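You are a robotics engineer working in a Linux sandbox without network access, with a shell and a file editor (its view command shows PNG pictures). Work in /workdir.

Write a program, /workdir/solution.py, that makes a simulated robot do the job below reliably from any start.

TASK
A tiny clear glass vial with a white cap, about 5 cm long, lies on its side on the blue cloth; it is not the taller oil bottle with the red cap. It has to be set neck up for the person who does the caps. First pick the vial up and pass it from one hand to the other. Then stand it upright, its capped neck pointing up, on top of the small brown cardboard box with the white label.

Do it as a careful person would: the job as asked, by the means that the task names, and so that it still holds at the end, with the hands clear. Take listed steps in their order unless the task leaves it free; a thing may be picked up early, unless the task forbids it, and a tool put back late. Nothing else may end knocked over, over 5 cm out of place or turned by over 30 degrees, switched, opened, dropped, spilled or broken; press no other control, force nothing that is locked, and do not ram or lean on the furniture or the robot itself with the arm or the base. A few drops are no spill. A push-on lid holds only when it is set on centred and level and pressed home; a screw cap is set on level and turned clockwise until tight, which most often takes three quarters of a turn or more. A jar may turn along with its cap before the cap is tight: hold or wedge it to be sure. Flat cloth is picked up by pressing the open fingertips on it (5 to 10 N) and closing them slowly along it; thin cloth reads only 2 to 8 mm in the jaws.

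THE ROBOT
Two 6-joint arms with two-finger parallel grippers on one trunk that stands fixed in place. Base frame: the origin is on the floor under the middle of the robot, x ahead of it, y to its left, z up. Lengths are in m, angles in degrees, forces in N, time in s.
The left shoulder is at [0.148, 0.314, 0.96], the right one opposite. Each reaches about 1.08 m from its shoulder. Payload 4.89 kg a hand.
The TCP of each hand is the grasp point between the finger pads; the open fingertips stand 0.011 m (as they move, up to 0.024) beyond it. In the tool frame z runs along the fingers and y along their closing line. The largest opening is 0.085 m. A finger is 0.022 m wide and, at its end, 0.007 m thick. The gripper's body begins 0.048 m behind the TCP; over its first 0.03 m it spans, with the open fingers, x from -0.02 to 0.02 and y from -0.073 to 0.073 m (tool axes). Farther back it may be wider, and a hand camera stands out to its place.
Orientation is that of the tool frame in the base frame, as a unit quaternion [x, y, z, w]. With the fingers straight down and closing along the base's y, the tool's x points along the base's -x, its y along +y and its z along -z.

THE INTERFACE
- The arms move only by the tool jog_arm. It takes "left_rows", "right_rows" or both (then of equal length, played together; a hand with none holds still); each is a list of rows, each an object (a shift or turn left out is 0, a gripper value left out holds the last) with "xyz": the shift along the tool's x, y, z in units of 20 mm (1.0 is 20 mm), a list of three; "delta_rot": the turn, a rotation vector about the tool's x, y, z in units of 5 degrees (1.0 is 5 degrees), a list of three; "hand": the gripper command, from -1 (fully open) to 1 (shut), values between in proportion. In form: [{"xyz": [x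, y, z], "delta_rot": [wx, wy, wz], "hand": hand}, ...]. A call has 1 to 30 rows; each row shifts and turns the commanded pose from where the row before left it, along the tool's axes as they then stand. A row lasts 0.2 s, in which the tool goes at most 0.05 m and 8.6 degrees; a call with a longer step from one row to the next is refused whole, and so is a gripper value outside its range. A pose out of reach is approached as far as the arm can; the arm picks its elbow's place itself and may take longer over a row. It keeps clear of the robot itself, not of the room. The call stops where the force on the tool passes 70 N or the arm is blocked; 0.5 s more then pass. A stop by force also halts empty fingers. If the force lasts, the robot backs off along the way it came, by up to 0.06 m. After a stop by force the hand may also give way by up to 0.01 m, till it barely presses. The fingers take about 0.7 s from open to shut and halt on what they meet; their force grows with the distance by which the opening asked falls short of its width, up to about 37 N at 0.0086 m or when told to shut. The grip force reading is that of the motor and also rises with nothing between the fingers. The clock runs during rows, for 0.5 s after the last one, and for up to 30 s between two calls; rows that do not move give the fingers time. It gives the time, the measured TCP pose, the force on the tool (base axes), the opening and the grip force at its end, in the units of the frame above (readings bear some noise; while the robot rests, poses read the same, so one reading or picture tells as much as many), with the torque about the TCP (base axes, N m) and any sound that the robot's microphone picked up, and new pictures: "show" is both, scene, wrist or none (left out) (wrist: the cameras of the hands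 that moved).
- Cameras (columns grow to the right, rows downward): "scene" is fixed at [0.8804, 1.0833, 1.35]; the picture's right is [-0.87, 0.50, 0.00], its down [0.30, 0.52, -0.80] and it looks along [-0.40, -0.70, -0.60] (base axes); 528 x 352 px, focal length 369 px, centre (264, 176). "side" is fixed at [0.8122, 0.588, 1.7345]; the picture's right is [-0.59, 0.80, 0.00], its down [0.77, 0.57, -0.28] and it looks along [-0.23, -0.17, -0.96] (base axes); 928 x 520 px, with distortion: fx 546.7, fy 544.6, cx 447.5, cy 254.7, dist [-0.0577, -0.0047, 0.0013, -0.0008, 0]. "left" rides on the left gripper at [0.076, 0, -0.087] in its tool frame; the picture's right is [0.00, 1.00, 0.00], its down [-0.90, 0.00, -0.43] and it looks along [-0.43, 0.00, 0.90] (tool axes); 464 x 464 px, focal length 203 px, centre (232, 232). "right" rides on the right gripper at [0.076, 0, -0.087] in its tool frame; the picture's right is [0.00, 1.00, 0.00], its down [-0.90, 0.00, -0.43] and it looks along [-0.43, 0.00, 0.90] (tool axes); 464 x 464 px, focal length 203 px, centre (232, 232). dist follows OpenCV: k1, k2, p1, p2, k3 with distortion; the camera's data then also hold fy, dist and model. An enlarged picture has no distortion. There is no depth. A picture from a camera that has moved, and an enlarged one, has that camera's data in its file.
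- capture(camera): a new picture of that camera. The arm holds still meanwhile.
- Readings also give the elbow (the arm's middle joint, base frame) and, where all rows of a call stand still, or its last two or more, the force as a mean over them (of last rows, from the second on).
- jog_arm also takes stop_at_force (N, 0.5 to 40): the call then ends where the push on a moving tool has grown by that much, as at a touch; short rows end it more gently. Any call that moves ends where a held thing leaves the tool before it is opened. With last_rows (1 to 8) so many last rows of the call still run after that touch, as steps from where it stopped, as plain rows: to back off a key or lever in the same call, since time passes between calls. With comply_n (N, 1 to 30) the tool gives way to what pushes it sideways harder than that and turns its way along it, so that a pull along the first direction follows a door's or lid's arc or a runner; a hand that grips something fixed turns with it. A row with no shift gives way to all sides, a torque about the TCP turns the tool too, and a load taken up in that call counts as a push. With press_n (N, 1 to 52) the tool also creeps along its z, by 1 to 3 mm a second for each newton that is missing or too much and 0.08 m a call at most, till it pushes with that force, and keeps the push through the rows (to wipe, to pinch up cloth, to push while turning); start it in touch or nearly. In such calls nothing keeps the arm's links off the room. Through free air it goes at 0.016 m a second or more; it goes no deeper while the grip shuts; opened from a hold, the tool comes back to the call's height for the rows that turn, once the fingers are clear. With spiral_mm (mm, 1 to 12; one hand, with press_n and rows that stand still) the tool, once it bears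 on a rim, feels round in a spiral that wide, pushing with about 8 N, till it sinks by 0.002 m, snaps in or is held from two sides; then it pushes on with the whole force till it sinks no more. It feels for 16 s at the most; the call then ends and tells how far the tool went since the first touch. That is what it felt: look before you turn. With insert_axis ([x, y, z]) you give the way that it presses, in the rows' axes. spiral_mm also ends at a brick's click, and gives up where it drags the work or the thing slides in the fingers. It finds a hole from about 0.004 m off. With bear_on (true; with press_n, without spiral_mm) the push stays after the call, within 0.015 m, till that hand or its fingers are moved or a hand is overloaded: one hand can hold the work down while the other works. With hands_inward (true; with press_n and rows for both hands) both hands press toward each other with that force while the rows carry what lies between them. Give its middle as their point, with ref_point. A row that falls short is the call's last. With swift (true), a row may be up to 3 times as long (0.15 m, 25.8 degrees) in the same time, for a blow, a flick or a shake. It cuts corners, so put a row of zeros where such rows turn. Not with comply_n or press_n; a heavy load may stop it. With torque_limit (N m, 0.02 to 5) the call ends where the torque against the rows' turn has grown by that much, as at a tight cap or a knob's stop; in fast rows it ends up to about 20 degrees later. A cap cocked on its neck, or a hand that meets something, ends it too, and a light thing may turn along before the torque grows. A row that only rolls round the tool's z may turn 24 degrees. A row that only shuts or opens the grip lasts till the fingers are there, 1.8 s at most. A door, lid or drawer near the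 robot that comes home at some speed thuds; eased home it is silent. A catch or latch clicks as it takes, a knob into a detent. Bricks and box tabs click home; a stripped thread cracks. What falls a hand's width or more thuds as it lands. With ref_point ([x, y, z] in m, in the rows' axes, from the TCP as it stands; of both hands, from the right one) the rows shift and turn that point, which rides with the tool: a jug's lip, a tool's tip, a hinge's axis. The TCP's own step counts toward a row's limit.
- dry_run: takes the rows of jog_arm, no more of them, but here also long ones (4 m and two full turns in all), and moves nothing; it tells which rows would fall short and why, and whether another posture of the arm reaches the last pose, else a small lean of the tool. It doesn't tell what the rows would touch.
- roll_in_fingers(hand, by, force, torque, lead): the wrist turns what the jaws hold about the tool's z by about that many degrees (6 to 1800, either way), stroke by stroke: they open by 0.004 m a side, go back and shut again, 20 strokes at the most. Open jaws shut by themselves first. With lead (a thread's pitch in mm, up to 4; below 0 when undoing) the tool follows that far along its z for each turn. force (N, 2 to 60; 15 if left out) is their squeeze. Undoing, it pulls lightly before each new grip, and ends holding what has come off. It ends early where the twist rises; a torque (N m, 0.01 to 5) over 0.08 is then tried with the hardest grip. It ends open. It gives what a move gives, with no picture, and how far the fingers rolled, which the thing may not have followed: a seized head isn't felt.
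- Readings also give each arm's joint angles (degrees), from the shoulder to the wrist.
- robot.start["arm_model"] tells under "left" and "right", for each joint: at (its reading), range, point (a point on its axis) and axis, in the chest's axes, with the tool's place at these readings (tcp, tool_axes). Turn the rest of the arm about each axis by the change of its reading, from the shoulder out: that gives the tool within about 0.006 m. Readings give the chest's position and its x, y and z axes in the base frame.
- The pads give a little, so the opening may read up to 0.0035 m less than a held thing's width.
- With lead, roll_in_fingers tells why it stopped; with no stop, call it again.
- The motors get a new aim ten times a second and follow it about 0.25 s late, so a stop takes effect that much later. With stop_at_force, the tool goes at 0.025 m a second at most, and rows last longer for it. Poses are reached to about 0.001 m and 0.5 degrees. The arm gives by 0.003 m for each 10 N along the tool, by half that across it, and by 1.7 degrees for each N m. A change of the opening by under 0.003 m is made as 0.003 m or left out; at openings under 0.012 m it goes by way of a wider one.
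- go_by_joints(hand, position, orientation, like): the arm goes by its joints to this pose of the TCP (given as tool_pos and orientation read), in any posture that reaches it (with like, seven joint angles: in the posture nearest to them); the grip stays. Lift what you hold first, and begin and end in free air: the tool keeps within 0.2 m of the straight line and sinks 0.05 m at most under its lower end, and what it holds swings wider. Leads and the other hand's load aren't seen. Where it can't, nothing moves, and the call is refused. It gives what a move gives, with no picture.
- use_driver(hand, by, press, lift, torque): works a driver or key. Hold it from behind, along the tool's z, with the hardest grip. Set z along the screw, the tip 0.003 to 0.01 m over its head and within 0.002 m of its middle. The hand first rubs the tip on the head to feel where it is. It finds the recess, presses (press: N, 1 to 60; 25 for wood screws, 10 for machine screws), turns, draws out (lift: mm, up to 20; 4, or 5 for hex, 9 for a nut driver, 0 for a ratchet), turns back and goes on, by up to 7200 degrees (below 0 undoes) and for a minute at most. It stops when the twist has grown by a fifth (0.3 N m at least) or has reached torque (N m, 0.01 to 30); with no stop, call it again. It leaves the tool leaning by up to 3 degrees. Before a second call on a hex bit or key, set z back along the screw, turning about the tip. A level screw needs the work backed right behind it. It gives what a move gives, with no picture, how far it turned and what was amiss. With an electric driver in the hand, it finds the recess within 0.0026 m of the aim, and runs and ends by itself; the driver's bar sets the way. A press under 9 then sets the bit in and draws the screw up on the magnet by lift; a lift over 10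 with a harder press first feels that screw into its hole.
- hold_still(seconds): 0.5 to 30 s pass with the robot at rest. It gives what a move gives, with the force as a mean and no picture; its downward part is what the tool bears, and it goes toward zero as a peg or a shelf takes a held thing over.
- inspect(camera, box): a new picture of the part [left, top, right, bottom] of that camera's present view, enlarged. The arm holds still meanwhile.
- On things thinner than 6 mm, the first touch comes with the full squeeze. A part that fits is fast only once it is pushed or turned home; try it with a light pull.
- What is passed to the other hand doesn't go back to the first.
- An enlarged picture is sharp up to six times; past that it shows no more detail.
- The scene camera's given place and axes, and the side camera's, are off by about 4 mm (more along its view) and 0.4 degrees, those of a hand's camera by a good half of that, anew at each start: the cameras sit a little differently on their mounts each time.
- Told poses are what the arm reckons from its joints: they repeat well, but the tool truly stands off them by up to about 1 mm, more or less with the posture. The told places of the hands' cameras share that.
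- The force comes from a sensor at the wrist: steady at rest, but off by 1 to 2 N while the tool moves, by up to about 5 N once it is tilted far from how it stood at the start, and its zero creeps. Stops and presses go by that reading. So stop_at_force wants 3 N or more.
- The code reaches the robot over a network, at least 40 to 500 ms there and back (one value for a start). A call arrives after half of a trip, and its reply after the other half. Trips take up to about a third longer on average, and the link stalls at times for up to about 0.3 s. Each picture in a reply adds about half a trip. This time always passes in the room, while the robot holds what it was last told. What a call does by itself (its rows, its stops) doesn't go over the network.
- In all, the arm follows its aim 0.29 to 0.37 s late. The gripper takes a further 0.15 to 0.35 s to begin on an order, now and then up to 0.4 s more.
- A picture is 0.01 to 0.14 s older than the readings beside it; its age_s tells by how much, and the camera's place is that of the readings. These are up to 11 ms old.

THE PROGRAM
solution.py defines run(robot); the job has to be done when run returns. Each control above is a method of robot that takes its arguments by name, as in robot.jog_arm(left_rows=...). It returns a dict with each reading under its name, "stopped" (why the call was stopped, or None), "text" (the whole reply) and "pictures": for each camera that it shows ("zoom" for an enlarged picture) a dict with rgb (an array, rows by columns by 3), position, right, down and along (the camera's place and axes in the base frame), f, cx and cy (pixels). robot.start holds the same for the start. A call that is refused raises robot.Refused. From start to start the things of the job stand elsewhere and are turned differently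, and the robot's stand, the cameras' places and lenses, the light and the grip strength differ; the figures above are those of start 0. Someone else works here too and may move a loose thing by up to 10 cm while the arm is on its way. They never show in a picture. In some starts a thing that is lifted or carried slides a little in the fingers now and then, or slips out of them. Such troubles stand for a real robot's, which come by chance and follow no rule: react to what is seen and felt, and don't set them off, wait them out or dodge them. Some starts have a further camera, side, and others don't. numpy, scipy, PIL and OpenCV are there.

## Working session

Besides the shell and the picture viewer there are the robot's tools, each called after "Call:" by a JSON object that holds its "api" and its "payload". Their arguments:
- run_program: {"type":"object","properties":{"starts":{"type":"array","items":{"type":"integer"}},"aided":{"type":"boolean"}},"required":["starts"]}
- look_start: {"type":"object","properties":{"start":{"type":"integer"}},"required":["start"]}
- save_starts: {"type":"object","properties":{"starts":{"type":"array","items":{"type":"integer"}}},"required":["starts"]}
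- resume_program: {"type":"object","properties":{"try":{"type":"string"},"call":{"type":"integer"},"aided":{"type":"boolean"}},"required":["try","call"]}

Start 0 reads:
time: 0.0
left_tool_pos: [0.3183, 0.4613, 0.9699]
left_orientation: [0.0, 1.0, 0.0, -0.001]
left_wrist_force: [0.0, 0.0, 0.0]
left_moment: [0.0, 0.0, 0.0]
left_grip_width: 0.0851
left_grip_force: 0.1
left_joint angles: [-39.9, -37.3, 0.0, 139.9, 102.6, 90.0, -39.8]
left_elbow: [-0.1331, 0.2499, 1.2981]
right_tool_pos: [0.4659, 0.0887, 0.9732]
right_orientation: [0.0, 1.0, 0.0, 0.0]
right_wrist_force: [0.0, 0.0, 0.0]
right_moment: [0.0, 0.0, 0.0]
right_grip_width: 0.0851
right_grip_force: 0.2
right_joint angles: [39.5, 23.4, 0.0, 86.7, 110.2, 90.0, 39.6]
right_elbow: [0.1861, -0.3071, 1.3501]
chest position: [-0.0, 0.0001, 0.96]
chest axes: [[1.0, -0.0002, 0.0], [0.0002, 1.0, 0.0], [0.0, 0.0, 1.0]]
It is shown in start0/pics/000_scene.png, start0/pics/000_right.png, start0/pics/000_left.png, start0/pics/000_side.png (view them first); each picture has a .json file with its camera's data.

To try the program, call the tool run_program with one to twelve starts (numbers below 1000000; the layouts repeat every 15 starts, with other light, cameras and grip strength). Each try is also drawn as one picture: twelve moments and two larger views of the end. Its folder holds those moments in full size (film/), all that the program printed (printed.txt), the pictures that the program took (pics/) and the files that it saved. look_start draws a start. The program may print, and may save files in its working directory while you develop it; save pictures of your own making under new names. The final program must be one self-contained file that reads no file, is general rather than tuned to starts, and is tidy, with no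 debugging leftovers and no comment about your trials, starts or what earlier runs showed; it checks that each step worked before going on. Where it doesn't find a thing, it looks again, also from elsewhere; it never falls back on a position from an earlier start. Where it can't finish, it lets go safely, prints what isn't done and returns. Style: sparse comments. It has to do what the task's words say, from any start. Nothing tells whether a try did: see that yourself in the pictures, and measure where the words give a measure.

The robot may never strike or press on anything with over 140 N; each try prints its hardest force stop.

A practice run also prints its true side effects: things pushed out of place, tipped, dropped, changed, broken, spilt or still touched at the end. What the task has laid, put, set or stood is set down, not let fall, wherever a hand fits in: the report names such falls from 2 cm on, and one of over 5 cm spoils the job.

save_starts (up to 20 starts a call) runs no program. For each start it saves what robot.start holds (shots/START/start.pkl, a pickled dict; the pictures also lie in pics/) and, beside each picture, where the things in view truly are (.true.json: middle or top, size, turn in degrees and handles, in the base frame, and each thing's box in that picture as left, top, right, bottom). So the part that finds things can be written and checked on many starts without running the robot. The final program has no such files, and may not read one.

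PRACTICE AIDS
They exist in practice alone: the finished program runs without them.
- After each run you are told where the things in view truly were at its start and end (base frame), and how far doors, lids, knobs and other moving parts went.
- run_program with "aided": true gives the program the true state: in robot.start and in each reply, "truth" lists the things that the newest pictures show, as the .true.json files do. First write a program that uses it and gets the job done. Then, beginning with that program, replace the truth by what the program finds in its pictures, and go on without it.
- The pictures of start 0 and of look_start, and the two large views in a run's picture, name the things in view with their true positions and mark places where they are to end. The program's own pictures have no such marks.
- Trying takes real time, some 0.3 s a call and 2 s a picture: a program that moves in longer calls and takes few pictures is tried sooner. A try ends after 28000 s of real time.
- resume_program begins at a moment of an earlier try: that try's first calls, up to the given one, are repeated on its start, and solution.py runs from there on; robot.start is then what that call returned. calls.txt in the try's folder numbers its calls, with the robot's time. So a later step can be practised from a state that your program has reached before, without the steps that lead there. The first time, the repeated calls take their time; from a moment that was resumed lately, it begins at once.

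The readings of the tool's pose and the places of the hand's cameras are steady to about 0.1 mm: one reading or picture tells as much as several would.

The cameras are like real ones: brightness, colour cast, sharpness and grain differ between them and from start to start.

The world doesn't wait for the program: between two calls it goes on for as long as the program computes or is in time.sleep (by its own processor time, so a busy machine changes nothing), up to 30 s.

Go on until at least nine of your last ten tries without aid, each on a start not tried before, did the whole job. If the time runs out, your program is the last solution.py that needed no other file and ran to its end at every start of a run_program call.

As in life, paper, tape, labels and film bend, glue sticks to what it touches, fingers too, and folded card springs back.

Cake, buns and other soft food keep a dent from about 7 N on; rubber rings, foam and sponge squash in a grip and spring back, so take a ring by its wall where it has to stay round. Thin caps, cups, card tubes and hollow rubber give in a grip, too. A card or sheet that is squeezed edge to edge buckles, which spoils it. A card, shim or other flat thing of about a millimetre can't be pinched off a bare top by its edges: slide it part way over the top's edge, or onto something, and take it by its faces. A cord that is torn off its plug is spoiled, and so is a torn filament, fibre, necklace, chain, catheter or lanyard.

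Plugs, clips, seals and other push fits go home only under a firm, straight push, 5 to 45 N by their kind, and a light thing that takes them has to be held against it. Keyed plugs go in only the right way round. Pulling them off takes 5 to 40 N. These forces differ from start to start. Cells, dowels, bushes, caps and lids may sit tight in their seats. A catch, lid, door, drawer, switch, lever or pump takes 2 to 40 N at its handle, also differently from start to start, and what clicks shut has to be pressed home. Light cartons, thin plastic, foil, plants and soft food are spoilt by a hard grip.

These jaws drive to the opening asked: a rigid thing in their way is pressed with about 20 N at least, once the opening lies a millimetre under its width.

```bash
cd /workdir; ls -laR . | head -50; cat start0/pics/*.json; nproc; free -g; python3 -V; pip list 2>/dev/null
```

```text
.:
total 16
drwxr-xr-x  4 agent agent 4096 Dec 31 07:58 .
drwxr-xr-x 22 root  root  4096 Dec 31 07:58 ..
drwxr-xr-x  2 agent agent 4096 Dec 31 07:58 pics
drwxr-xr-x  3 agent agent 4096 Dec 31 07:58 start0

./pics:
total 8
drwxr-xr-x 2 agent agent 4096 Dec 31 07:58 .
drwxr-xr-x 4 agent agent 4096 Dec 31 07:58 ..

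./start0:
total 12
drwxr-xr-x 3 agent agent 4096 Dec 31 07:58 .
drwxr-xr-x 4 agent agent 4096 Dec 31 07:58 ..
drwxr-xr-x 2 agent agent 4096 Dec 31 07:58 pics

./start0/pics:
total 1576
drwxr-xr-x 2 agent agent   4096 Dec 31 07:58 .
drwxr-xr-x 3 agent agent   4096 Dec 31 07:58 ..
-rw-r--r-- 1 agent agent    196 Jan  1  1970 000_left.json
-rw-r--r-- 1 agent agent 305411 Jan  1  1970 000_left.png
-rw-r--r-- 1 agent agent    190 Jan  1  1970 000_right.json
-rw-r--r-- 1 agent agent 311830 Jan  1  1970 000_right.png
-rw-r--r-- 1 agent agent    196 Jan  1  1970 000_scene.json
-rw-r--r-- 1 agent agent 268943 Jan  1  1970 000_scene.png
-rw-r--r-- 1 agent agent    276 Jan  1  1970 000_side.json
-rw-r--r-- 1 agent agent 694811 Jan  1  1970 000_side.png
{"position": [0.2425, 0.4612, 1.0573], "right": [-0.0018, 1.0, -0.0005], "down": [0.9036, 0.0019, 0.4283], "along": [0.4283, 0.0004, -0.9036], "f": 202.9, "cx": 232.0, "cy": 232.0, "age_s": 0.046}{"position": [0.3904, 0.0883, 1.0588], "right": [-0.001, 1.0, 0.0004], "down": [0.9028, 0.0008, 0.43], "along": [0.43, 0.0007, -0.9028], "f": 202.9, "cx": 232.0, "cy": 232.0, "age_s": 0.029}{"position": [0.8804, 1.0833, 1.35], "right": [-0.8683, 0.4961, 0.0], "down": [0.2956, 0.5173, -0.8031], "along": [-0.3984, -0.6973, -0.5958], "f": 368.9, "cx": 264.0, "cy": 176.0, "age_s": 0.026}{"position": [0.8122, 0.588, 1.7345], "right": [-0.5942, 0.8043, 0.0], "down": [0.772, 0.5703, -0.2807], "along": [-0.2258, -0.1668, -0.9598], "f": 546.7, "cx": 447.5, "cy": 254.7, "fy": 544.6, "dist": [-0.0577, -0.0047, 0.0013, -0.0008, 0], "model": "radial", "age_s": 0.036}2
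               total        used        free      shared  buff/cache   available
Mem:               3           0           3           0           0           3
Swap:              0           0           0
Python 3.13.15
```

View /workdir/start0/pics/000_scene.png

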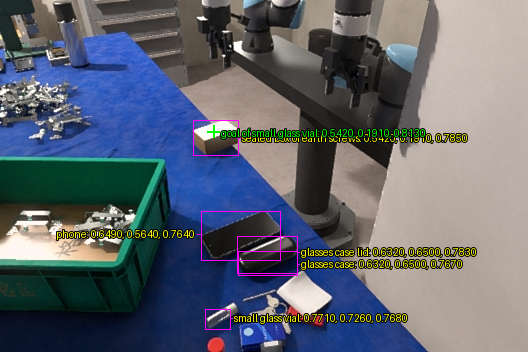

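View /workdir/start0/pics/000_right.png

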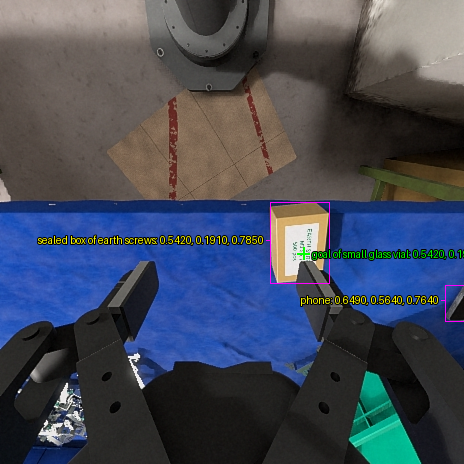

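View /workdir/start0/pics/000_left.png

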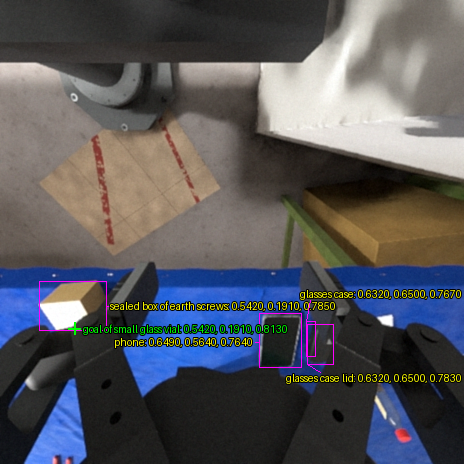

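View /workdir/start0/pics/000_side.png

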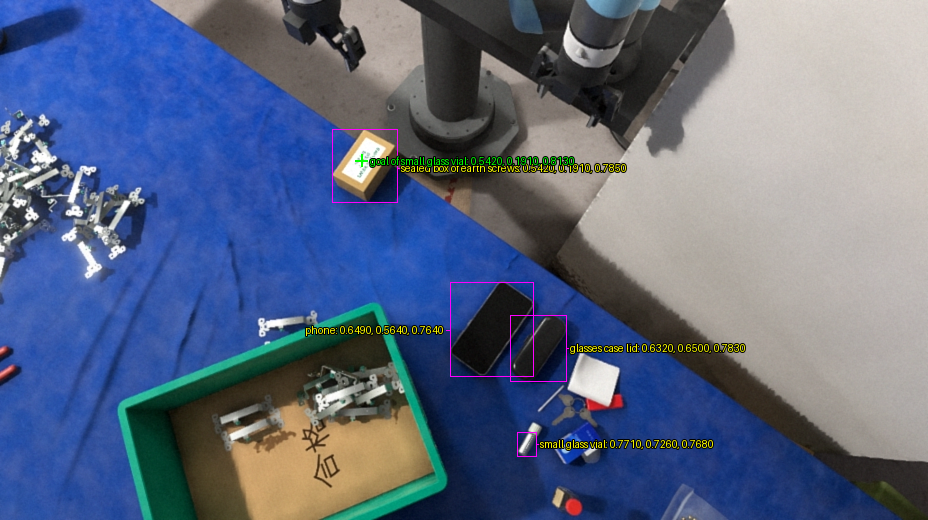

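Call:
{"api": "save_starts", "payload": {"starts": [0,1,2,3,4,5,6,7,8,9,10,11,12,13,14,15,16,17,18,19]}}

```text
shots/0: start.pkl, pics/000_scene.true.json, pics/000_right.true.json, pics/000_left.true.json, pics/000_side.true.json
shots/1: start.pkl, pics/000_scene.true.json, pics/000_right.true.json, pics/000_left.true.json, pics/000_side.true.json
shots/2: start.pkl, pics/000_scene.true.json, pics/000_right.true.json, pics/000_left.true.json, pics/000_side.true.json
shots/3: start.pkl, pics/000_scene.true.json, pics/000_right.true.json, pics/000_left.true.json, pics/000_side.true.json
shots/4: start.pkl, pics/000_scene.true.json, pics/000_right.true.json, pics/000_left.true.json, pics/000_side.true.json
shots/5: start.pkl, pics/000_scene.true.json, pics/000_right.true.json, pics/000_left.true.json, pics/000_side.true.json
shots/6: start.pkl, pics/000_scene.true.json, pics/000_right.true.json, pics/000_left.true.json, pics/000_side.true.json
shots/7: start.pkl, pics/000_scene.true.json, pics/000_right.true.json, pics/000_left.true.json, pics/000_side.true.json
shots/8: start.pkl, pics/000_scene.true.json, pics/000_right.true.json, pics/000_left.true.json, pics/000_side.true.json
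shots/9: start.pkl, pics/000_scene.true.json, pics/000_right.true.json, pics/000_left.true.json, pics/000_side.true.json
shots/10: start.pkl, pics/000_scene.true.json, pics/000_right.true.json, pics/000_left.true.json, pics/000_side.true.json
shots/11: start.pkl, pics/000_scene.true.json, pics/000_right.true.json, pics/000_left.true.json, pics/000_side.true.json
shots/12: start.pkl, pics/000_scene.true.json, pics/000_right.true.json, pics/000_left.true.json, pics/000_side.true.json
shots/13: start.pkl, pics/000_scene.true.json, pics/000_right.true.json, pics/000_left.true.json, pics/000_side.true.json
shots/14: start.pkl, pics/000_scene.true.json, pics/000_right.true.json, pics/000_left.true.json, pics/000_side.true.json
shots/15: start.pkl, pics/000_scene.true.json, pics/000_right.true.json, pics/000_left.true.json, pics/000_side.true.json
shots/16: start.pkl, pics/000_scene.true.json, pics/000_right.true.json, pics/000_left.true.json, pics/000_side.true.json
shots/17: start.pkl, pics/000_scene.true.json, pics/000_right.true.json, pics/000_left.true.json, pics/000_side.true.json
shots/18: start.pkl, pics/000_scene.true.json, pics/000_right.true.json, pics/000_left.true.json, pics/000_side.true.json
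shots/19: start.pkl, pics/000_scene.true.json, pics/000_right.true.json, pics/000_left.true.json, pics/000_side.true.json
```

```bash
cd /workdir; ls shots/0/pics; cat shots/0/pics/000_scene.true.json; echo; python3 -c "
import pickle,pprint
s=pickle.load(open('shots/0/start.pkl','rb'))
for k,v in s.items():
    if k=='pictures':
        for c,p in v.items(): print(c,{a:(b if a!='rgb' else (b.shape,b.dtype)) for a,b in p.items()})
    else: print(k,':',v)
"; python3 -c "
import cv2,scipy,numpy,PIL;print(cv2.__version__,scipy.__version__,numpy.__version__,PIL.__version__)"; ls /usr/local/lib/python3.13/site-packages; which gcc g++ cc
```

```text
000_left.json
000_left.png
000_left.true.json
000_right.json
000_right.png
000_right.true.json
000_scene.json
000_scene.png
000_scene.true.json
000_side.json
000_side.png
000_side.true.json
{"time_s": 0.0, "things": [{"name": "small glass vial", "centre": [0.771, 0.726, 0.768], "size": [0.017, 0.017, 0.052], "yaw": 95.0, "tilt": 90, "foot_top_z": [0.757, 0.78], "box": [205, 309, 230, 329]}, {"name": "sealed box of earth screws", "centre": [0.542, 0.191, 0.785], "size": [0.11, 0.07, 0.05], "yaw": 6.0, "tilt": 0, "foot_top_z": [0.76, 0.81], "box": [193, 120, 238, 155]}, {"name": "phone", "centre": [0.649, 0.564, 0.764], "size": [0.076, 0.164, 0.009], "yaw": -90.0, "tilt": 0, "foot_top_z": [0.76, 0.769], "box": [201, 211, 280, 260]}, {"name": "glasses case lid", "centre": [0.632, 0.65, 0.783], "handles": [[0.631, 0.624, 0.775]], "moves": "turns", "axis": [-1.0, 0.01, 0.0], "pivot": [0.632, 0.673, 0.774], "now": -0.0, "shut_open": [0.0, 115.0], "box": [237, 236, 297, 273]}, {"name": "glasses case", "centre": [0.632, 0.65, 0.767], "size": [0.046, 0.125, 0.014], "yaw": -91.0, "tilt": 0, "foot_top_z": [0.76, 0.773], "box": [238, 251, 297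, 275]}]}
stopped : None
text : time: 0.0
left_tool_pos: [0.3183, 0.4613, 0.9699]
left_orientation: [0.0, 1.0, 0.0, -0.001]
left_wrist_force: [0.0, 0.0, 0.0]
left_moment: [0.0, 0.0, 0.0]
left_grip_width: 0.0851
left_grip_force: 0.1
left_joint angles: [-39.9, -37.3, 0.0, 139.9, 102.6, 90.0, -39.8]
left_elbow: [-0.1331, 0.2499, 1.2981]
right_tool_pos: [0.4659, 0.0887, 0.9732]
right_orientation: [0.0, 1.0, 0.0, 0.0]
right_wrist_force: [0.0, 0.0, 0.0]
right_moment: [0.0, 0.0, 0.0]
right_grip_width: 0.0851
right_grip_force: 0.2
right_joint angles: [39.5, 23.4, 0.0, 86.7, 110.2, 90.0, 39.6]
right_elbow: [0.1861, -0.3071, 1.3501]
chest position: [-0.0, 0.0001, 0.96]
chest axes: [[1.0, -0.0002, 0.0], [0.0002, 1.0, 0.0], [0.0, 0.0, 1.0]]
time : 0.0
left_tool_pos : [0.3183, 0.4613, 0.9699]
left_orientation : [0.0, 1.0, 0.0, -0.001]
left_wrist_force : [0.0, 0.0, 0.0]
left_moment : [0.0, 0.0, 0.0]
left_grip_width : 0.0851
left_grip_force : 0.1
left_joint angles : [-39.9, -37.3, 0.0, 139.9, 102.6, 90.0, -39.8]
left_elbow : [-0.1331, 0.2499, 1.2981]
right_tool_pos : [0.4659, 0.0887, 0.9732]
right_orientation : [0.0, 1.0, 0.0, 0.0]
right_wrist_force : [0.0, 0.0, 0.0]
right_moment : [0.0, 0.0, 0.0]
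right_grip_width : 0.0851
right_grip_force : 0.2
right_joint angles : [39.5, 23.4, 0.0, 86.7, 110.2, 90.0, 39.6]
right_elbow : [0.1861, -0.3071, 1.3501]
chest position : [-0.0, 0.0001, 0.96]
chest axes : [[1.0, -0.0002, 0.0], [0.0002, 1.0, 0.0], [0.0, 0.0, 1.0]]
scene {'position': array([0.8804, 1.0833, 1.35  ]), 'right': array([-0.8683,  0.4961,  0.    ]), 'down': array([ 0.2956,  0.5173, -0.8031]), 'along': array([-0.3984, -0.6973, -0.5958]), 'f': 368.9, 'cx': 264.0, 'cy': 176.0, 'age_s': 0.026, 'rgb': ((352, 528, 3), dtype('uint8'))}
right {'position': array([0.3904, 0.0883, 1.0588]), 'right': array([-1.e-03,  1.e+00,  4.e-04]), 'down': array([9.028e-01, 8.000e-04, 4.300e-01]), 'along': array([ 4.300e-01,  7.000e-04, -9.028e-01]), 'f': 202.9, 'cx': 232.0, 'cy': 232.0, 'age_s': 0.029, 'rgb': ((464, 464, 3), dtype('uint8'))}
left {'position': array([0.2425, 0.4612, 1.0573]), 'right': array([-1.8e-03,  1.0e+00, -5.0e-04]), 'down': array([0.9036, 0.0019, 0.4283]), 'along': array([ 4.283e-01,  4.000e-04, -9.036e-01]), 'f': 202.9, 'cx': 232.0, 'cy': 232.0, 'age_s': 0.046, 'rgb': ((464, 464, 3), dtype('uint8'))}
side {'position': array([0.8122, 0.588 , 1.7345]), 'right': array([-0.5942,  0.8043,  0.    ]), 'down': array([ 0.772 ,  0.5703, -0.2807]), 'along': array([-0.2258, -0.1668, -0.9598]), 'f': 546.7, 'cx': 447.5, 'cy': 254.7, 'fy': 544.6, 'dist': array([-0.0577, -0.0047,  0.0013, -0.0008,  0.    ]), 'model': 'radial', 'age_s': 0.036, 'rgb': ((520, 928, 3), dtype('uint8'))}
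arm_model : {'left': {'at': [-39.87, -37.27, 0.0, 139.94, 102.58, 90.02, -39.82], 'range': [[-170.0, 170.0], [-95.0, 112.0], [0.0, 0.0], [2.0, 164.0], [-66.0, 273.0], [-170.0, 170.0], [-175.0, 175.0]], 'point': [[0.06, 0.42, 0.0], [0.1485, 0.3141, 0.0], [0.1485, 0.3141, 0.0], [-0.133, 0.2497, 0.3382], [0.1605, 0.4948, 0.2522], [0.2419, 0.3973, 0.2522], [0.3185, 0.4614, 0.152]], 'axis': [[0.0, 0.0, -1.0], [-0.641, 0.7675, 0.0], [0.0, 0.0, 0.0], [-0.641, 0.7675, 0.0], [0.641, -0.7675, 0.0], [0.7675, 0.641, -0.0017], [0.0015, 0.0008, 1.0]], 'slides': [False, False, False, False, False, False, False], 'tcp': [0.3183, 0.4613, 0.01], 'tool_axes': [[-1.0, -0.0009, 0.0015], [-0.0009, 1.0, -0.0008], [-0.0015, -0.0008, -1.0]]}, 'right': {'at': [39.55, 23.39, 0.0, 86.74, 110.17, 90.02, 39.56], 'range': [[-170.0, 170.0], [-95.0, 112.0], [0.0, 0.0], [2.0, 164.0], [-66.0, 273.0], [-170.0, 170.0], [-175.0, 175.0]], 'point': [[0.06, -0.42, 0.0], [-0.0279, -0.3136, 0.0], [-0.0279, -0.3136, 0.0], [0.1857, -0.3072, 0.3901], [0.4695, -0.0728, 0.2551], [0.3886, 0.0251, 0.2551], [0.4658, 0.0888, 0.1552]], 'axis': [[0.0, 0.0, 1.0], [-0.6367, 0.7711, 0.0], [0.0, 0.0, 0.0], [-0.6367, 0.7711, 0.0], [0.6367, -0.7711, 0.0], [-0.7711, -0.6367, -0.0006], [0.0007, 0.0001, -1.0]], 'slides': [False, False, False, False, False, False, False], 'tcp': [0.4659, 0.0888, 0.0132], 'tool_axes': [[-1.0, 0.0002, -0.0007], [0.0002, 1.0, 0.0001], [0.0007, 0.0001, -1.0]]}}
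which: no gcc in (/usr/local/sbin:/usr/local/bin:/usr/sbin:/usr/bin:/sbin:/bin)
which: no g++ in (/usr/local/sbin:/usr/local/bin:/usr/sbin:/usr/bin:/sbin:/bin)
which: no cc in (/usr/local/sbin:/usr/local/bin:/usr/sbin:/usr/bin:/sbin:/bin)
```

```bash
cd /workdir; python3 -c "
import json,pickle,glob
for i in range(20):
    s=pickle.load(open(f'shots/{i}/start.pkl','rb'))
    print(i,list(s['pictures']),s['left_tool_pos'],s['right_tool_pos'],s['pictures']['scene']['position'],s['chest position'])
    T={}
    for f in glob.glob(f'shots/{i}/pics/*.true.json'):
        d=json.load(open(f))
        print('   ',f.split('_')[-1], str(d)[:0])
        break
"
```

```text
0 ['scene', 'right', 'left', 'side'] [0.3183, 0.4613, 0.9699] [0.4659, 0.0887, 0.9732] [0.8804 1.0833 1.35  ] [-0.0, 0.0001, 0.96]
    side.true.json 
1 ['scene', 'right', 'left', 'side'] [0.3477, 0.5007, 1.0292] [0.4672, 0.0803, 0.9848] [1.1488 0.6286 1.4341] [-0.0001, 0.0001, 0.9599]
    side.true.json 
2 ['scene', 'right', 'left', 'side'] [0.3799, 0.4123, 0.9738] [0.5602, 0.0084, 1.0277] [1.256  0.5799 1.4394] [-0.0001, 0.0, 0.9601]
    side.true.json 
3 ['scene', 'right', 'left', 'side'] [0.4517, 0.5115, 0.9598] [0.4727, 0.0417, 1.015] [1.1328 0.2798 1.6266] [0.0001, -0.0001, 0.96]
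    side.true.json 
4 ['scene', 'right', 'left', 'side'] [0.3483, 0.4394, 1.0184] [0.4697, 0.0661, 0.9691] [1.1856 0.4438 1.4684] [-0.0002, -0.0, 0.96]
    side.true.json 
5 ['scene', 'right', 'left', 'side'] [0.455, 0.5128, 1.0235] [0.5606, 0.0151, 1.0169] [1.024  0.0506 1.5329] [-0.0001, 0.0001, 0.96]
    side.true.json 
6 ['scene', 'right', 'left', 'side'] [0.3589, 0.4301, 1.0238] [0.5587, 0.0467, 0.9718] [1.3578 0.9359 1.7133] [-0.0001, -0.0001, 0.9601]
    side.true.json 
7 ['scene', 'right', 'left', 'side'] [0.4202, 0.4802, 0.9802] [0.4685, 0.0768, 0.9706] [1.0073 0.9054 1.89  ] [-0.0001, -0.0, 0.9601]
    side.true.json 
8 ['scene', 'right', 'left', 'side'] [0.4141, 0.5935, 0.9715] [0.5607, 0.0031, 0.9569] [1.2024 0.2958 1.4175] [0.0001, 0.0001, 0.96]
    side.true.json 
9 ['scene', 'right', 'left', 'side'] [0.3928, 0.4707, 1.0237] [0.4671, 0.082, 0.9991] [1.1273 0.3829 1.607 ] [-0.0001, 0.0001, 0.96]
    side.true.json 
10 ['scene', 'right', 'left', 'side'] [0.3247, 0.4567, 1.0623] [0.559, 0.0416, 1.0421] [ 0.9742 -0.1786  1.4045] [0.0002, 0.0001, 0.9599]
    side.true.json 
11 ['scene', 'right', 'left', 'side'] [0.4407, 0.4732, 1.0066] [0.5596, 0.0293, 1.0038] [1.062  0.7574 1.5478] [0.0003, 0.0001, 0.96]
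    side.true.json 
12 ['scene', 'right', 'left', 'side'] [0.3846, 0.5147, 1.0634] [0.5593, 0.033, 1.0293] [0.9787 0.9275 1.4922] [0.0003, -0.0001, 0.9601]
    side.true.json 
13 ['scene', 'right', 'left', 'side'] [0.3393, 0.4463, 0.9642] [0.5599, 0.0293, 0.9975] [1.1092 0.4488 1.5721] [0.0001, -0.0001, 0.96]
    side.true.json 
14 ['scene', 'right', 'left', 'side'] [0.4404, 0.4827, 0.959] [0.5602, 0.0283, 0.9835] [1.1735 0.1418 1.5613] [0.0002, -0.0, 0.9599]
    side.true.json 
15 ['scene', 'right', 'left', 'side'] [0.3762, 0.4153, 1.0116] [0.5588, 0.0481, 0.9725] [1.2239 0.7921 1.3436] [0.0001, 0.0001, 0.9601]
    side.true.json 
16 ['scene', 'right', 'left', 'side'] [0.462, 0.5337, 0.9633] [0.4658, 0.0863, 1.0053] [1.0421 0.8842 1.3738] [0.0001, -0.0, 0.96]
    side.true.json 
17 ['scene', 'right', 'left', 'side'] [0.3292, 0.4535, 1.0233] [0.465, 0.0916, 1.0573] [0.9132 1.007  1.4319] [0.0, 0.0001, 0.96]
    side.true.json 
18 ['scene', 'right', 'left', 'side'] [0.3439, 0.4422, 0.9647] [0.5602, 0.0005, 1.0365] [ 0.8061 -0.3329  1.4728] [0.0, -0.0002, 0.9599]
    side.true.json 
19 ['scene', 'right', 'left', 'side'] [0.3503, 0.4377, 1.0635] [0.4713, 0.0519, 0.9766] [ 0.8077 -0.2784  1.381 ] [-0.0001, -0.0001, 0.96]
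    side.true.json 
```

```bash
cd /workdir; mkdir -p dev; cat > dev/common.py <<'E'
import json,pickle,glob,numpy as np,cv2
def truth(i):
    T={}
    for f in sorted(glob.glob(f'/workdir/shots/{i}/pics/*.true.json')):
        for t in json.load(open(f))['things']:
            T.setdefault(t['name'],dict(t,seen=[]))['seen'].append(f.split('_')[-1].split('.')[0])
    return T
def start(i): return pickle.load(open(f'/workdir/shots/{i}/start.pkl','rb'))
def sheet(ims,cols,w,h,name,labels=None):
    rows=(len(ims)+cols-1)//cols
    S=np.zeros((rows*h,cols*w,3),np.uint8)
    for k,im in enumerate(ims):
        im=cv2.resize(im,(w,h),interpolation=cv2.INTER_AREA if im.shape[1]>w else cv2.INTER_CUBIC)
        if labels is not None: cv2.putText(im,str(labels[k]),(3,16),0,0.5,(255,255,0),1)
        S[k//cols*h:(k//cols+1)*h,k%cols*w:(k%cols+1)*w]=im
    cv2.imwrite(name,S[...,::-1])
E
cd dev; python3 -c "
from common import *
for i in range(20):
    T=truth(i)
    print(i)
    for n,t in T.items():
        if 'lid' not in n: print('   ',n[:16].ljust(16),t['centre'],t.get('size'),t.get('yaw'),t.get('foot_top_z'),t['seen'])
sheet([start(i)['pictures']['side']['rgb'] for i in range(15)],3,620,347,'side.png',range(15))
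sheet([start(i)['pictures']['scene']['rgb'] for i in range(20)],4,480,320,'scene.png',range(20))
"
```

```text
0
    small glass vial [0.771, 0.726, 0.768] [0.017, 0.017, 0.052] 95.0 [0.757, 0.78] ['left', 'right', 'scene', 'side']
    sealed box of ea [0.542, 0.191, 0.785] [0.11, 0.07, 0.05] 6.0 [0.76, 0.81] ['left', 'right', 'scene', 'side']
    phone            [0.649, 0.564, 0.764] [0.076, 0.164, 0.009] -90.0 [0.76, 0.769] ['left', 'right', 'scene', 'side']
    glasses case     [0.632, 0.65, 0.767] [0.046, 0.125, 0.014] -91.0 [0.76, 0.773] ['left', 'right', 'scene', 'side']
1
    small glass vial [0.671, 0.726, 0.768] [0.017, 0.017, 0.052] 95.0 [0.757, 0.78] ['left', 'right', 'scene', 'side']
    sealed box of ea [0.506, 0.208, 0.785] [0.11, 0.07, 0.05] -53.0 [0.76, 0.81] ['left', 'right', 'scene', 'side']
    phone            [0.549, 0.564, 0.764] [0.076, 0.164, 0.009] -90.0 [0.76, 0.769] ['left', 'right', 'scene', 'side']
    glasses case     [0.532, 0.65, 0.767] [0.046, 0.125, 0.014] -91.0 [0.76, 0.773] ['left', 'right', 'scene', 'side']
    folded tissue    [0.517, 0.761, 0.766] None None None ['left', 'right', 'scene', 'side']
    steel bracket    [0.762, 0.264, 0.77] [0.106, 0.033, 0.02] -45.0 [0.76, 0.78] ['left', 'left', 'left', 'left', 'right', 'right', 'right', 'right', 'scene', 'scene', 'scene', 'scene', 'side', 'side', 'side', 'side']
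    cotton swab      [0.59, 0.718, 0.762] [0.063, 0.003, 0.003] 170.0 [0.76, 0.763] ['left', 'right', 'scene', 'side']
    padlock key      [0.576, 0.738, 0.761] None None None ['left', 'right', 'scene', 'side']
    key bunch        [0.572, 0.762, 0.763] [0.027, 0.026, 0.003] -90.0 [0.762, 0.764] ['left', 'right', 'scene', 'side']
    red key fob      [0.541, 0.797, 0.764] None None None ['left', 'right', 'scene', 'side']
    door key         [0.602, 0.752, 0.761] None None None ['left', 'right', 'scene', 'side']
2
    small glass vial [0.771, 0.726, 0.768] [0.017, 0.017, 0.052] 95.0 [0.757, 0.78] ['left', 'right', 'scene', 'side']
    sealed box of ea [0.55, 0.181, 0.785] [0.11, 0.07, 0.05] -70.0 [0.76, 0.81] ['left', 'right', 'scene', 'side']
    phone            [0.649, 0.564, 0.764] [0.076, 0.164, 0.009] -90.0 [0.76, 0.769] ['left', 'right', 'scene', 'side']
    glasses case     [0.632, 0.65, 0.767] [0.046, 0.125, 0.014] -91.0 [0.76, 0.773] ['left', 'right', 'scene', 'side']
    steel bracket    [0.9, -0.122, 0.781] [0.106, 0.033, 0.02] -157.0 [0.76, 0.803] ['left', 'left', 'left', 'right', 'right', 'right', 'scene', 'scene', 'scene', 'side', 'side', 'side']
3
    small glass vial [0.721, 0.726, 0.768] [0.017, 0.017, 0.052] 95.0 [0.757, 0.78] ['left', 'right', 'scene', 'side']
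    sealed box of ea [0.627, 0.057, 0.785] [0.11, 0.07, 0.05] 0.0 [0.76, 0.81] ['left', 'right', 'scene', 'side']
    phone            [0.599, 0.564, 0.764] [0.076, 0.164, 0.009] -90.0 [0.76, 0.769] ['left', 'right', 'scene', 'side']
    glasses case     [0.582, 0.65, 0.767] [0.046, 0.125, 0.014] -91.0 [0.76, 0.773] ['left', 'right', 'scene', 'side']
    folded tissue    [0.567, 0.761, 0.766] None None None ['left', 'right', 'scene', 'side']
    cotton swab      [0.64, 0.718, 0.762] [0.063, 0.003, 0.003] 170.0 [0.76, 0.763] ['left', 'right', 'scene', 'side']
    padlock key      [0.626, 0.738, 0.761] None None None ['left', 'right', 'scene', 'side']
    key bunch        [0.622, 0.762, 0.763] [0.027, 0.026, 0.003] -90.0 [0.762, 0.764] ['left', 'right', 'scene', 'side']
    door key         [0.652, 0.752, 0.761] None None None ['left', 'right', 'scene', 'side']
    red key fob      [0.591, 0.797, 0.764] None None None ['left', 'right', 'scene', 'side']
    white vial cap   [0.699, 0.724, 0.768] [0.017, 0.017, 0.016] 95.0 [0.757, 0.78] ['left', 'right', 'scene', 'side']
    steel bracket    [0.795, 0.446, 0.816] [0.106, 0.033, 0.02] -44.0 [0.788, 0.844] ['left', 'left', 'right', 'right', 'scene', 'scene', 'side', 'side']
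    locker key       [0.628, 0.789, 0.761] None None None ['left', 'right', 'scene', 'side']
    plaster box      [0.68, 0.805, 0.77] [0.062, 0.072, 0.021] -111.0 [0.76, 0.781] ['left', 'right', 'scene', 'side']
4
    small glass vial [0.721, 0.726, 0.768] [0.017, 0.017, 0.052] 95.0 [0.757, 0.78] ['left', 'right', 'scene', 'side']
    sealed box of ea [0.501, 0.235, 0.785] [0.11, 0.07, 0.05] 91.0 [0.76, 0.81] ['left', 'right', 'scene', 'side']
    phone            [0.599, 0.564, 0.764] [0.076, 0.164, 0.009] -90.0 [0.76, 0.769] ['left', 'right', 'scene', 'side']
    phone volume key [0.644, 0.526, 0.765] None None None ['left', 'right', 'scene', 'side']
    glasses case     [0.582, 0.65, 0.767] [0.046, 0.125, 0.014] -91.0 [0.76, 0.773] ['left', 'right', 'scene', 'side']
    steel bracket    [0.812, 0.264, 0.77] [0.106, 0.033, 0.02] -45.0 [0.76, 0.78] ['left', 'right', 'scene', 'side']
5
    small glass vial [0.671, 0.726, 0.768] [0.017, 0.017, 0.052] 95.0 [0.757, 0.78] ['left', 'right', 'scene', 'side']
    sealed box of ea [0.511, 0.227, 0.785] [0.11, 0.07, 0.05] -79.0 [0.76, 0.81] ['left', 'right', 'scene', 'side']
    phone            [0.549, 0.564, 0.764] [0.076, 0.164, 0.009] -89.0 [0.76, 0.769] ['left', 'right', 'scene', 'side']
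    glasses case     [0.531, 0.65, 0.767] [0.046, 0.125, 0.014] -90.0 [0.76, 0.773] ['left', 'right', 'scene', 'side']
    cotton swab      [0.589, 0.718, 0.762] [0.063, 0.003, 0.003] 170.0 [0.76, 0.763] ['left', 'right', 'scene', 'side']
    folded tissue    [0.516, 0.762, 0.766] None None None ['left', 'right', 'scene', 'side']
    steel bracket    [0.745, 0.446, 0.816] [0.106, 0.033, 0.02] -44.0 [0.788, 0.844] ['left', 'left', 'left', 'left', 'left', 'right', 'right', 'right', 'right', 'right', 'scene', 'scene', 'scene', 'scene', 'scene', 'side', 'side', 'side', 'side', 'side']
    padlock key      [0.575, 0.738, 0.761] None None None ['left', 'right', 'scene', 'side']
    key bunch        [0.572, 0.762, 0.763] [0.027, 0.026, 0.003] -90.0 [0.762, 0.764] ['left', 'right', 'scene', 'side']
    white vial cap   [0.649, 0.724, 0.768] [0.017, 0.017, 0.016] 95.0 [0.757, 0.78] ['left', 'right', 'scene', 'side']
    door key         [0.602, 0.752, 0.761] None None None ['left', 'right', 'scene', 'side']
6
    small glass vial [0.771, 0.726, 0.768] [0.017, 0.017, 0.052] 95.0 [0.757, 0.78] ['left', 'right', 'scene', 'side']
    sealed box of ea [0.541, 0.087, 0.785] [0.11, 0.07, 0.05] 78.0 [0.76, 0.81] ['left', 'right', 'scene', 'side']
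    phone            [0.649, 0.564, 0.764] [0.076, 0.164, 0.009] -89.0 [0.76, 0.769] ['left', 'right', 'scene', 'side']
    steel bracket    [0.862, 0.264, 0.77] [0.106, 0.033, 0.02] -45.0 [0.76, 0.78] ['left', 'left', 'left', 'left', 'right', 'right', 'right', 'right', 'scene', 'scene', 'scene', 'scene', 'side', 'side', 'side', 'side']
    glasses case     [0.631, 0.65, 0.767] [0.046, 0.125, 0.014] -90.0 [0.76, 0.773] ['left', 'right', 'scene', 'side']
7
    small glass vial [0.671, 0.726, 0.768] [0.017, 0.017, 0.052] 95.0 [0.757, 0.78] ['left', 'right', 'scene', 'side']
    sealed box of ea [0.463, 0.227, 0.785] [0.11, 0.07, 0.05] -55.0 [0.76, 0.81] ['left', 'right', 'scene', 'side']
    phone            [0.549, 0.564, 0.764] [0.076, 0.164, 0.009] -90.0 [0.76, 0.769] ['left', 'right', 'scene', 'side']
    glasses case     [0.532, 0.65, 0.767] [0.046, 0.125, 0.014] -91.0 [0.76, 0.773] ['left', 'right', 'scene', 'side']
    cotton swab      [0.59, 0.718, 0.762] [0.063, 0.003, 0.003] 170.0 [0.76, 0.763] ['left', 'right', 'scene', 'side']
    steel bracket    [0.745, 0.446, 0.816] [0.106, 0.033, 0.02] -44.0 [0.788, 0.844] ['left', 'left', 'left', 'left', 'right', 'right', 'right', 'right', 'scene', 'scene', 'scene', 'scene', 'side', 'side', 'side', 'side']
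    folded tissue    [0.517, 0.761, 0.766] None None None ['left', 'right', 'scene', 'side']
    padlock key      [0.576, 0.738, 0.761] None None None ['left', 'right', 'scene', 'side']
    key bunch        [0.572, 0.762, 0.763] [0.027, 0.026, 0.003] -90.0 [0.762, 0.764] ['left', 'right', 'scene', 'side']
    door key         [0.602, 0.752, 0.761] None None None ['left', 'right', 'scene', 'side']
    white vial cap   [0.649, 0.724, 0.768] [0.017, 0.017, 0.016] 95.0 [0.757, 0.78] ['left', 'right', 'scene', 'side']
    red key fob      [0.541, 0.797, 0.764] None None None ['left', 'right', 'scene', 'side']
8
    small glass vial [0.671, 0.726, 0.768] [0.017, 0.017, 0.052] 95.0 [0.757, 0.78] ['left', 'right', 'scene', 'side']
    sealed box of ea [0.448, 0.197, 0.785] [0.11, 0.07, 0.05] -121.0 [0.76, 0.81] ['left', 'right', 'scene', 'side']
    glasses case     [0.531, 0.65, 0.767] [0.046, 0.125, 0.014] -90.0 [0.76, 0.773] ['left', 'right', 'scene', 'side']
    phone            [0.549, 0.564, 0.764] [0.076, 0.164, 0.009] -89.0 [0.76, 0.769] ['left', 'right', 'scene', 'side']
    folded tissue    [0.516, 0.762, 0.766] None None None ['left', 'right', 'scene', 'side']
    cotton swab      [0.589, 0.718, 0.762] [0.063, 0.003, 0.003] 170.0 [0.76, 0.763] ['left', 'right', 'scene', 'side']
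    padlock key      [0.575, 0.738, 0.761] None None None ['left', 'right', 'scene', 'side']
    red key fob      [0.541, 0.797, 0.764] None None None ['left', 'right', 'scene', 'side']
    steel bracket    [0.8, -0.121, 0.781] [0.106, 0.033, 0.02] -157.0 [0.76, 0.803] ['left', 'left', 'left', 'left', 'right', 'right', 'right', 'right', 'scene', 'scene', 'scene', 'scene', 'side', 'side', 'side', 'side']
    door key         [0.602, 0.752, 0.761] None None None ['left', 'right', 'scene', 'side']
    locker key       [0.578, 0.79, 0.761] None None None ['left', 'right', 'scene', 'side']
    white vial cap   [0.649, 0.724, 0.768] [0.017, 0.017, 0.016] 95.0 [0.757, 0.78] ['left', 'right', 'scene', 'side']
9
    small glass vial [0.671, 0.726, 0.768] [0.017, 0.017, 0.052] 95.0 [0.757, 0.78] ['left', 'right', 'scene', 'side']
    sealed box of ea [0.489, 0.007, 0.785] [0.11, 0.07, 0.05] -31.0 [0.76, 0.81] ['left', 'right', 'scene', 'side']
    phone            [0.549, 0.564, 0.764] [0.076, 0.164, 0.009] -90.0 [0.76, 0.769] ['left', 'right', 'scene', 'side']
    glasses case     [0.532, 0.65, 0.767] [0.046, 0.125, 0.014] -91.0 [0.76, 0.773] ['left', 'right', 'scene', 'side']
    folded tissue    [0.517, 0.761, 0.766] None None None ['left', 'right', 'scene', 'side']
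    steel bracket    [0.745, 0.446, 0.816] [0.106, 0.033, 0.02] -44.0 [0.788, 0.844] ['left', 'left', 'left', 'left', 'right', 'right', 'right', 'right', 'scene', 'scene', 'scene', 'scene', 'side', 'side', 'side', 'side']
    cotton swab      [0.59, 0.718, 0.762] [0.063, 0.003, 0.003] 170.0 [0.76, 0.763] ['left', 'right', 'scene', 'side']
    padlock key      [0.576, 0.738, 0.761] None None None ['left', 'right', 'scene', 'side']
    key bunch        [0.572, 0.762, 0.763] [0.027, 0.026, 0.003] -90.0 [0.762, 0.764] ['left', 'right', 'scene', 'side']
    door key         [0.602, 0.752, 0.761] None None None ['left', 'right', 'scene', 'side']
    white vial cap   [0.649, 0.724, 0.768] [0.017, 0.017, 0.016] 95.0 [0.757, 0.78] ['left', 'right', 'scene', 'side']
    red key fob      [0.541, 0.797, 0.764] None None None ['left', 'right', 'scene', 'side']
10
    small glass vial [0.721, 0.776, 0.768] [0.017, 0.017, 0.052] 95.0 [0.757, 0.78] ['left', 'right', 'scene', 'side']
    sealed box of ea [0.483, 0.251, 0.785] [0.11, 0.07, 0.05] -104.0 [0.76, 0.81] ['left', 'right', 'scene', 'side']
    steel bracket    [0.85, -0.072, 0.781] [0.106, 0.033, 0.02] -157.0 [0.76, 0.803] ['left', 'left', 'left', 'left', 'left', 'right', 'right', 'right', 'right', 'right', 'scene', 'scene', 'scene', 'scene', 'scene', 'side', 'side', 'side', 'side', 'side']
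    phone            [0.599, 0.614, 0.764] [0.076, 0.164, 0.009] -90.0 [0.76, 0.769] ['left', 'right', 'scene', 'side']
11
    small glass vial [0.721, 0.776, 0.768] [0.017, 0.017, 0.052] 95.0 [0.757, 0.78] ['left', 'right', 'scene', 'side']
    sealed box of ea [0.528, 0.207, 0.785] [0.11, 0.07, 0.05] 136.0 [0.76, 0.81] ['left', 'right', 'scene', 'side']
    phone            [0.599, 0.614, 0.764] [0.076, 0.164, 0.009] -89.0 [0.76, 0.769] ['left', 'right', 'scene', 'side']
    glasses case     [0.581, 0.7, 0.767] [0.046, 0.125, 0.014] -90.0 [0.76, 0.773] ['left', 'right', 'scene', 'side']
    steel bracket    [0.85, -0.071, 0.781] [0.106, 0.033, 0.02] -157.0 [0.76, 0.803] ['left', 'left', 'left', 'left', 'left', 'left', 'left', 'left', 'left', 'right', 'right', 'right', 'right', 'right', 'right', 'right', 'right', 'right', 'scene', 'scene', 'scene', 'scene', 'scene', 'scene', 'scene', 'scene', 'scene', 'side', 'side', 'side', 'side', 'side', 'side', 'side', 'side', 'side']
    cotton swab      [0.639, 0.768, 0.762] [0.063, 0.003, 0.003] 170.0 [0.76, 0.763] ['left', 'right', 'scene', 'side']
    folded tissue    [0.566, 0.812, 0.766] None None None ['left', 'right', 'scene', 'side']
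12
    small glass vial [0.721, 0.776, 0.768] [0.017, 0.017, 0.052] 95.0 [0.757, 0.78] ['left', 'right', 'scene', 'side']
    sealed box of ea [0.549, 0.222, 0.785] [0.11, 0.07, 0.05] 39.0 [0.76, 0.81] ['left', 'right', 'scene', 'side']
    phone            [0.599, 0.614, 0.764] [0.076, 0.164, 0.009] -90.0 [0.76, 0.769] ['left', 'right', 'scene', 'side']
    steel bracket    [0.85, -0.072, 0.781] [0.106, 0.033, 0.02] -157.0 [0.76, 0.803] ['left', 'left', 'left', 'left', 'left', 'left', 'right', 'right', 'right', 'right', 'right', 'right', 'scene', 'scene', 'scene', 'scene', 'scene', 'scene', 'side', 'side', 'side', 'side', 'side', 'side']
    glasses case     [0.582, 0.7, 0.767] [0.046, 0.125, 0.014] -91.0 [0.76, 0.773] ['left', 'right', 'scene', 'side']
13
    small glass vial [0.721, 0.726, 0.768] [0.017, 0.017, 0.052] 95.0 [0.757, 0.78] ['left', 'right', 'scene', 'side']
    sealed box of ea [0.506, 0.182, 0.785] [0.11, 0.07, 0.05] 38.0 [0.76, 0.81] ['left', 'right', 'scene', 'side']
    phone            [0.599, 0.564, 0.764] [0.076, 0.164, 0.009] -89.0 [0.76, 0.769] ['left', 'right', 'scene', 'side']
    glasses case     [0.581, 0.65, 0.767] [0.046, 0.125, 0.014] -90.0 [0.76, 0.773] ['left', 'right', 'scene', 'side']
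    steel bracket    [0.85, -0.121, 0.781] [0.106, 0.033, 0.02] -157.0 [0.76, 0.803] ['left', 'left', 'left', 'left', 'left', 'left', 'left', 'left', 'right', 'right', 'right', 'right', 'right', 'right', 'right', 'right', 'scene', 'scene', 'scene', 'scene', 'scene', 'scene', 'scene', 'scene', 'side', 'side', 'side', 'side', 'side', 'side', 'side', 'side']
    folded tissue    [0.566, 0.762, 0.766] None None None ['left', 'right', 'scene', 'side']
14
    small glass vial [0.671, 0.726, 0.768] [0.017, 0.017, 0.052] 95.0 [0.757, 0.78] ['left', 'right', 'scene', 'side']
    sealed box of ea [0.594, 0.007, 0.785] [0.11, 0.07, 0.05] 59.0 [0.76, 0.81] ['left', 'right', 'scene', 'side']
    phone            [0.549, 0.564, 0.764] [0.076, 0.164, 0.009] -89.0 [0.76, 0.769] ['left', 'right', 'scene', 'side']
    glasses case     [0.531, 0.65, 0.767] [0.046, 0.125, 0.014] -90.0 [0.76, 0.773] ['left', 'right', 'scene', 'side']
    steel bracket    [0.745, 0.446, 0.816] [0.106, 0.033, 0.02] -44.0 [0.788, 0.844] ['left', 'left', 'left', 'left', 'left', 'right', 'right', 'right', 'right', 'right', 'scene', 'scene', 'scene', 'scene', 'scene', 'side', 'side', 'side', 'side', 'side']
    cotton swab      [0.589, 0.718, 0.762] [0.063, 0.003, 0.003] 170.0 [0.76, 0.763] ['left', 'right', 'scene', 'side']
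    folded tissue    [0.516, 0.762, 0.766] None None None ['left', 'right', 'scene', 'side']
    padlock key      [0.575, 0.738, 0.761] None None None ['left', 'right', 'scene', 'side']
    key bunch        [0.572, 0.762, 0.763] [0.027, 0.026, 0.003] -90.0 [0.762, 0.764] ['left', 'right', 'scene', 'side']
    white vial cap   [0.649, 0.724, 0.768] [0.017, 0.017, 0.016] 95.0 [0.757, 0.78] ['left', 'right', 'scene', 'side']
    door key         [0.602, 0.752, 0.761] None None None ['left', 'right', 'scene', 'side']
15
    small glass vial [0.771, 0.726, 0.768] [0.017, 0.017, 0.052] 95.0 [0.757, 0.78] ['left', 'right', 'scene', 'side']
    sealed box of ea [0.542, 0.191, 0.785] [0.11, 0.07, 0.05] 6.0 [0.76, 0.81] ['left', 'right', 'scene', 'side']
    phone            [0.649, 0.564, 0.764] [0.076, 0.164, 0.009] -89.0 [0.76, 0.769] ['left', 'right', 'scene', 'side']
    steel bracket    [0.862, 0.264, 0.77] [0.106, 0.033, 0.02] -45.0 [0.76, 0.78] ['left', 'left', 'left', 'left', 'right', 'right', 'right', 'right', 'scene', 'scene', 'scene', 'scene', 'side', 'side', 'side', 'side']
    glasses case     [0.631, 0.65, 0.767] [0.046, 0.125, 0.014] -90.0 [0.76, 0.773] ['left', 'right', 'scene', 'side']
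16
    small glass vial [0.671, 0.726, 0.768] [0.017, 0.017, 0.052] 95.0 [0.757, 0.78] ['left', 'right', 'scene', 'side']
    sealed box of ea [0.506, 0.208, 0.785] [0.11, 0.07, 0.05] -53.0 [0.76, 0.81] ['left', 'right', 'scene', 'side']
    phone            [0.549, 0.564, 0.764] [0.076, 0.164, 0.009] -90.0 [0.76, 0.769] ['left', 'right', 'scene', 'side']
    glasses case     [0.532, 0.65, 0.767] [0.046, 0.125, 0.014] -91.0 [0.76, 0.773] ['left', 'right', 'scene', 'side']
    cotton swab      [0.59, 0.718, 0.762] [0.063, 0.003, 0.003] 170.0 [0.76, 0.763] ['left', 'right', 'scene', 'side']
    folded tissue    [0.517, 0.761, 0.766] None None None ['left', 'right', 'scene', 'side']
    padlock key      [0.576, 0.738, 0.761] None None None ['left', 'right', 'scene', 'side']
    key bunch        [0.572, 0.762, 0.763] [0.027, 0.026, 0.003] -90.0 [0.762, 0.764] ['left', 'right', 'scene', 'side']
    white vial cap   [0.649, 0.724, 0.768] [0.017, 0.017, 0.016] 95.0 [0.757, 0.78] ['left', 'right', 'scene', 'side']
    door key         [0.602, 0.752, 0.761] None None None ['left', 'right', 'scene', 'side']
    steel bracket    [0.745, 0.446, 0.816] [0.106, 0.033, 0.02] -44.0 [0.788, 0.844] ['left', 'left', 'right', 'right', 'scene', 'scene', 'side', 'side']
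    red key fob      [0.541, 0.797, 0.764] None None None ['left', 'right', 'scene', 'side']
    locker key       [0.578, 0.789, 0.761] None None None ['left', 'right', 'scene', 'side']
    plaster box      [0.63, 0.805, 0.77] [0.062, 0.072, 0.021] -111.0 [0.76, 0.781] ['left', 'right', 'scene', 'side']
17
    small glass vial [0.771, 0.726, 0.768] [0.017, 0.017, 0.052] 95.0 [0.757, 0.78] ['left', 'right', 'scene', 'side']
    sealed box of ea [0.55, 0.181, 0.785] [0.11, 0.07, 0.05] -70.0 [0.76, 0.81] ['left', 'right', 'scene', 'side']
    phone            [0.649, 0.564, 0.764] [0.076, 0.164, 0.009] -90.0 [0.76, 0.769] ['left', 'right', 'scene', 'side']
    glasses case     [0.632, 0.65, 0.767] [0.046, 0.125, 0.014] -91.0 [0.76, 0.773] ['left', 'right', 'scene', 'side']
18
    small glass vial [0.721, 0.726, 0.768] [0.017, 0.017, 0.052] 95.0 [0.757, 0.78] ['left', 'right', 'scene', 'side']
    sealed box of ea [0.627, 0.057, 0.785] [0.11, 0.07, 0.05] 0.0 [0.76, 0.81] ['left', 'right', 'scene', 'side']
    phone            [0.599, 0.564, 0.764] [0.076, 0.164, 0.009] -90.0 [0.76, 0.769] ['left', 'right', 'scene', 'side']
    glasses case     [0.582, 0.65, 0.767] [0.046, 0.125, 0.014] -91.0 [0.76, 0.773] ['left', 'right', 'scene', 'side']
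    steel bracket    [0.85, -0.122, 0.781] [0.106, 0.033, 0.02] -157.0 [0.76, 0.803] ['left', 'left', 'left', 'left', 'left', 'left', 'right', 'right', 'right', 'right', 'right', 'right', 'scene', 'scene', 'scene', 'scene', 'scene', 'scene', 'side', 'side', 'side', 'side', 'side', 'side']
    folded tissue    [0.567, 0.761, 0.766] None None None ['left', 'right', 'scene', 'side']
19
    small glass vial [0.721, 0.726, 0.768] [0.017, 0.017, 0.052] 95.0 [0.757, 0.78] ['left', 'right', 'scene', 'side']
    sealed box of ea [0.501, 0.235, 0.785] [0.11, 0.07, 0.05] 91.0 [0.76, 0.81] ['left', 'right', 'scene', 'side']
    phone            [0.599, 0.564, 0.764] [0.076, 0.164, 0.009] -90.0 [0.76, 0.769] ['left', 'right', 'scene', 'side']
    glasses case     [0.582, 0.65, 0.767] [0.046, 0.125, 0.014] -91.0 [0.76, 0.773] ['left', 'right', 'scene', 'side']
```

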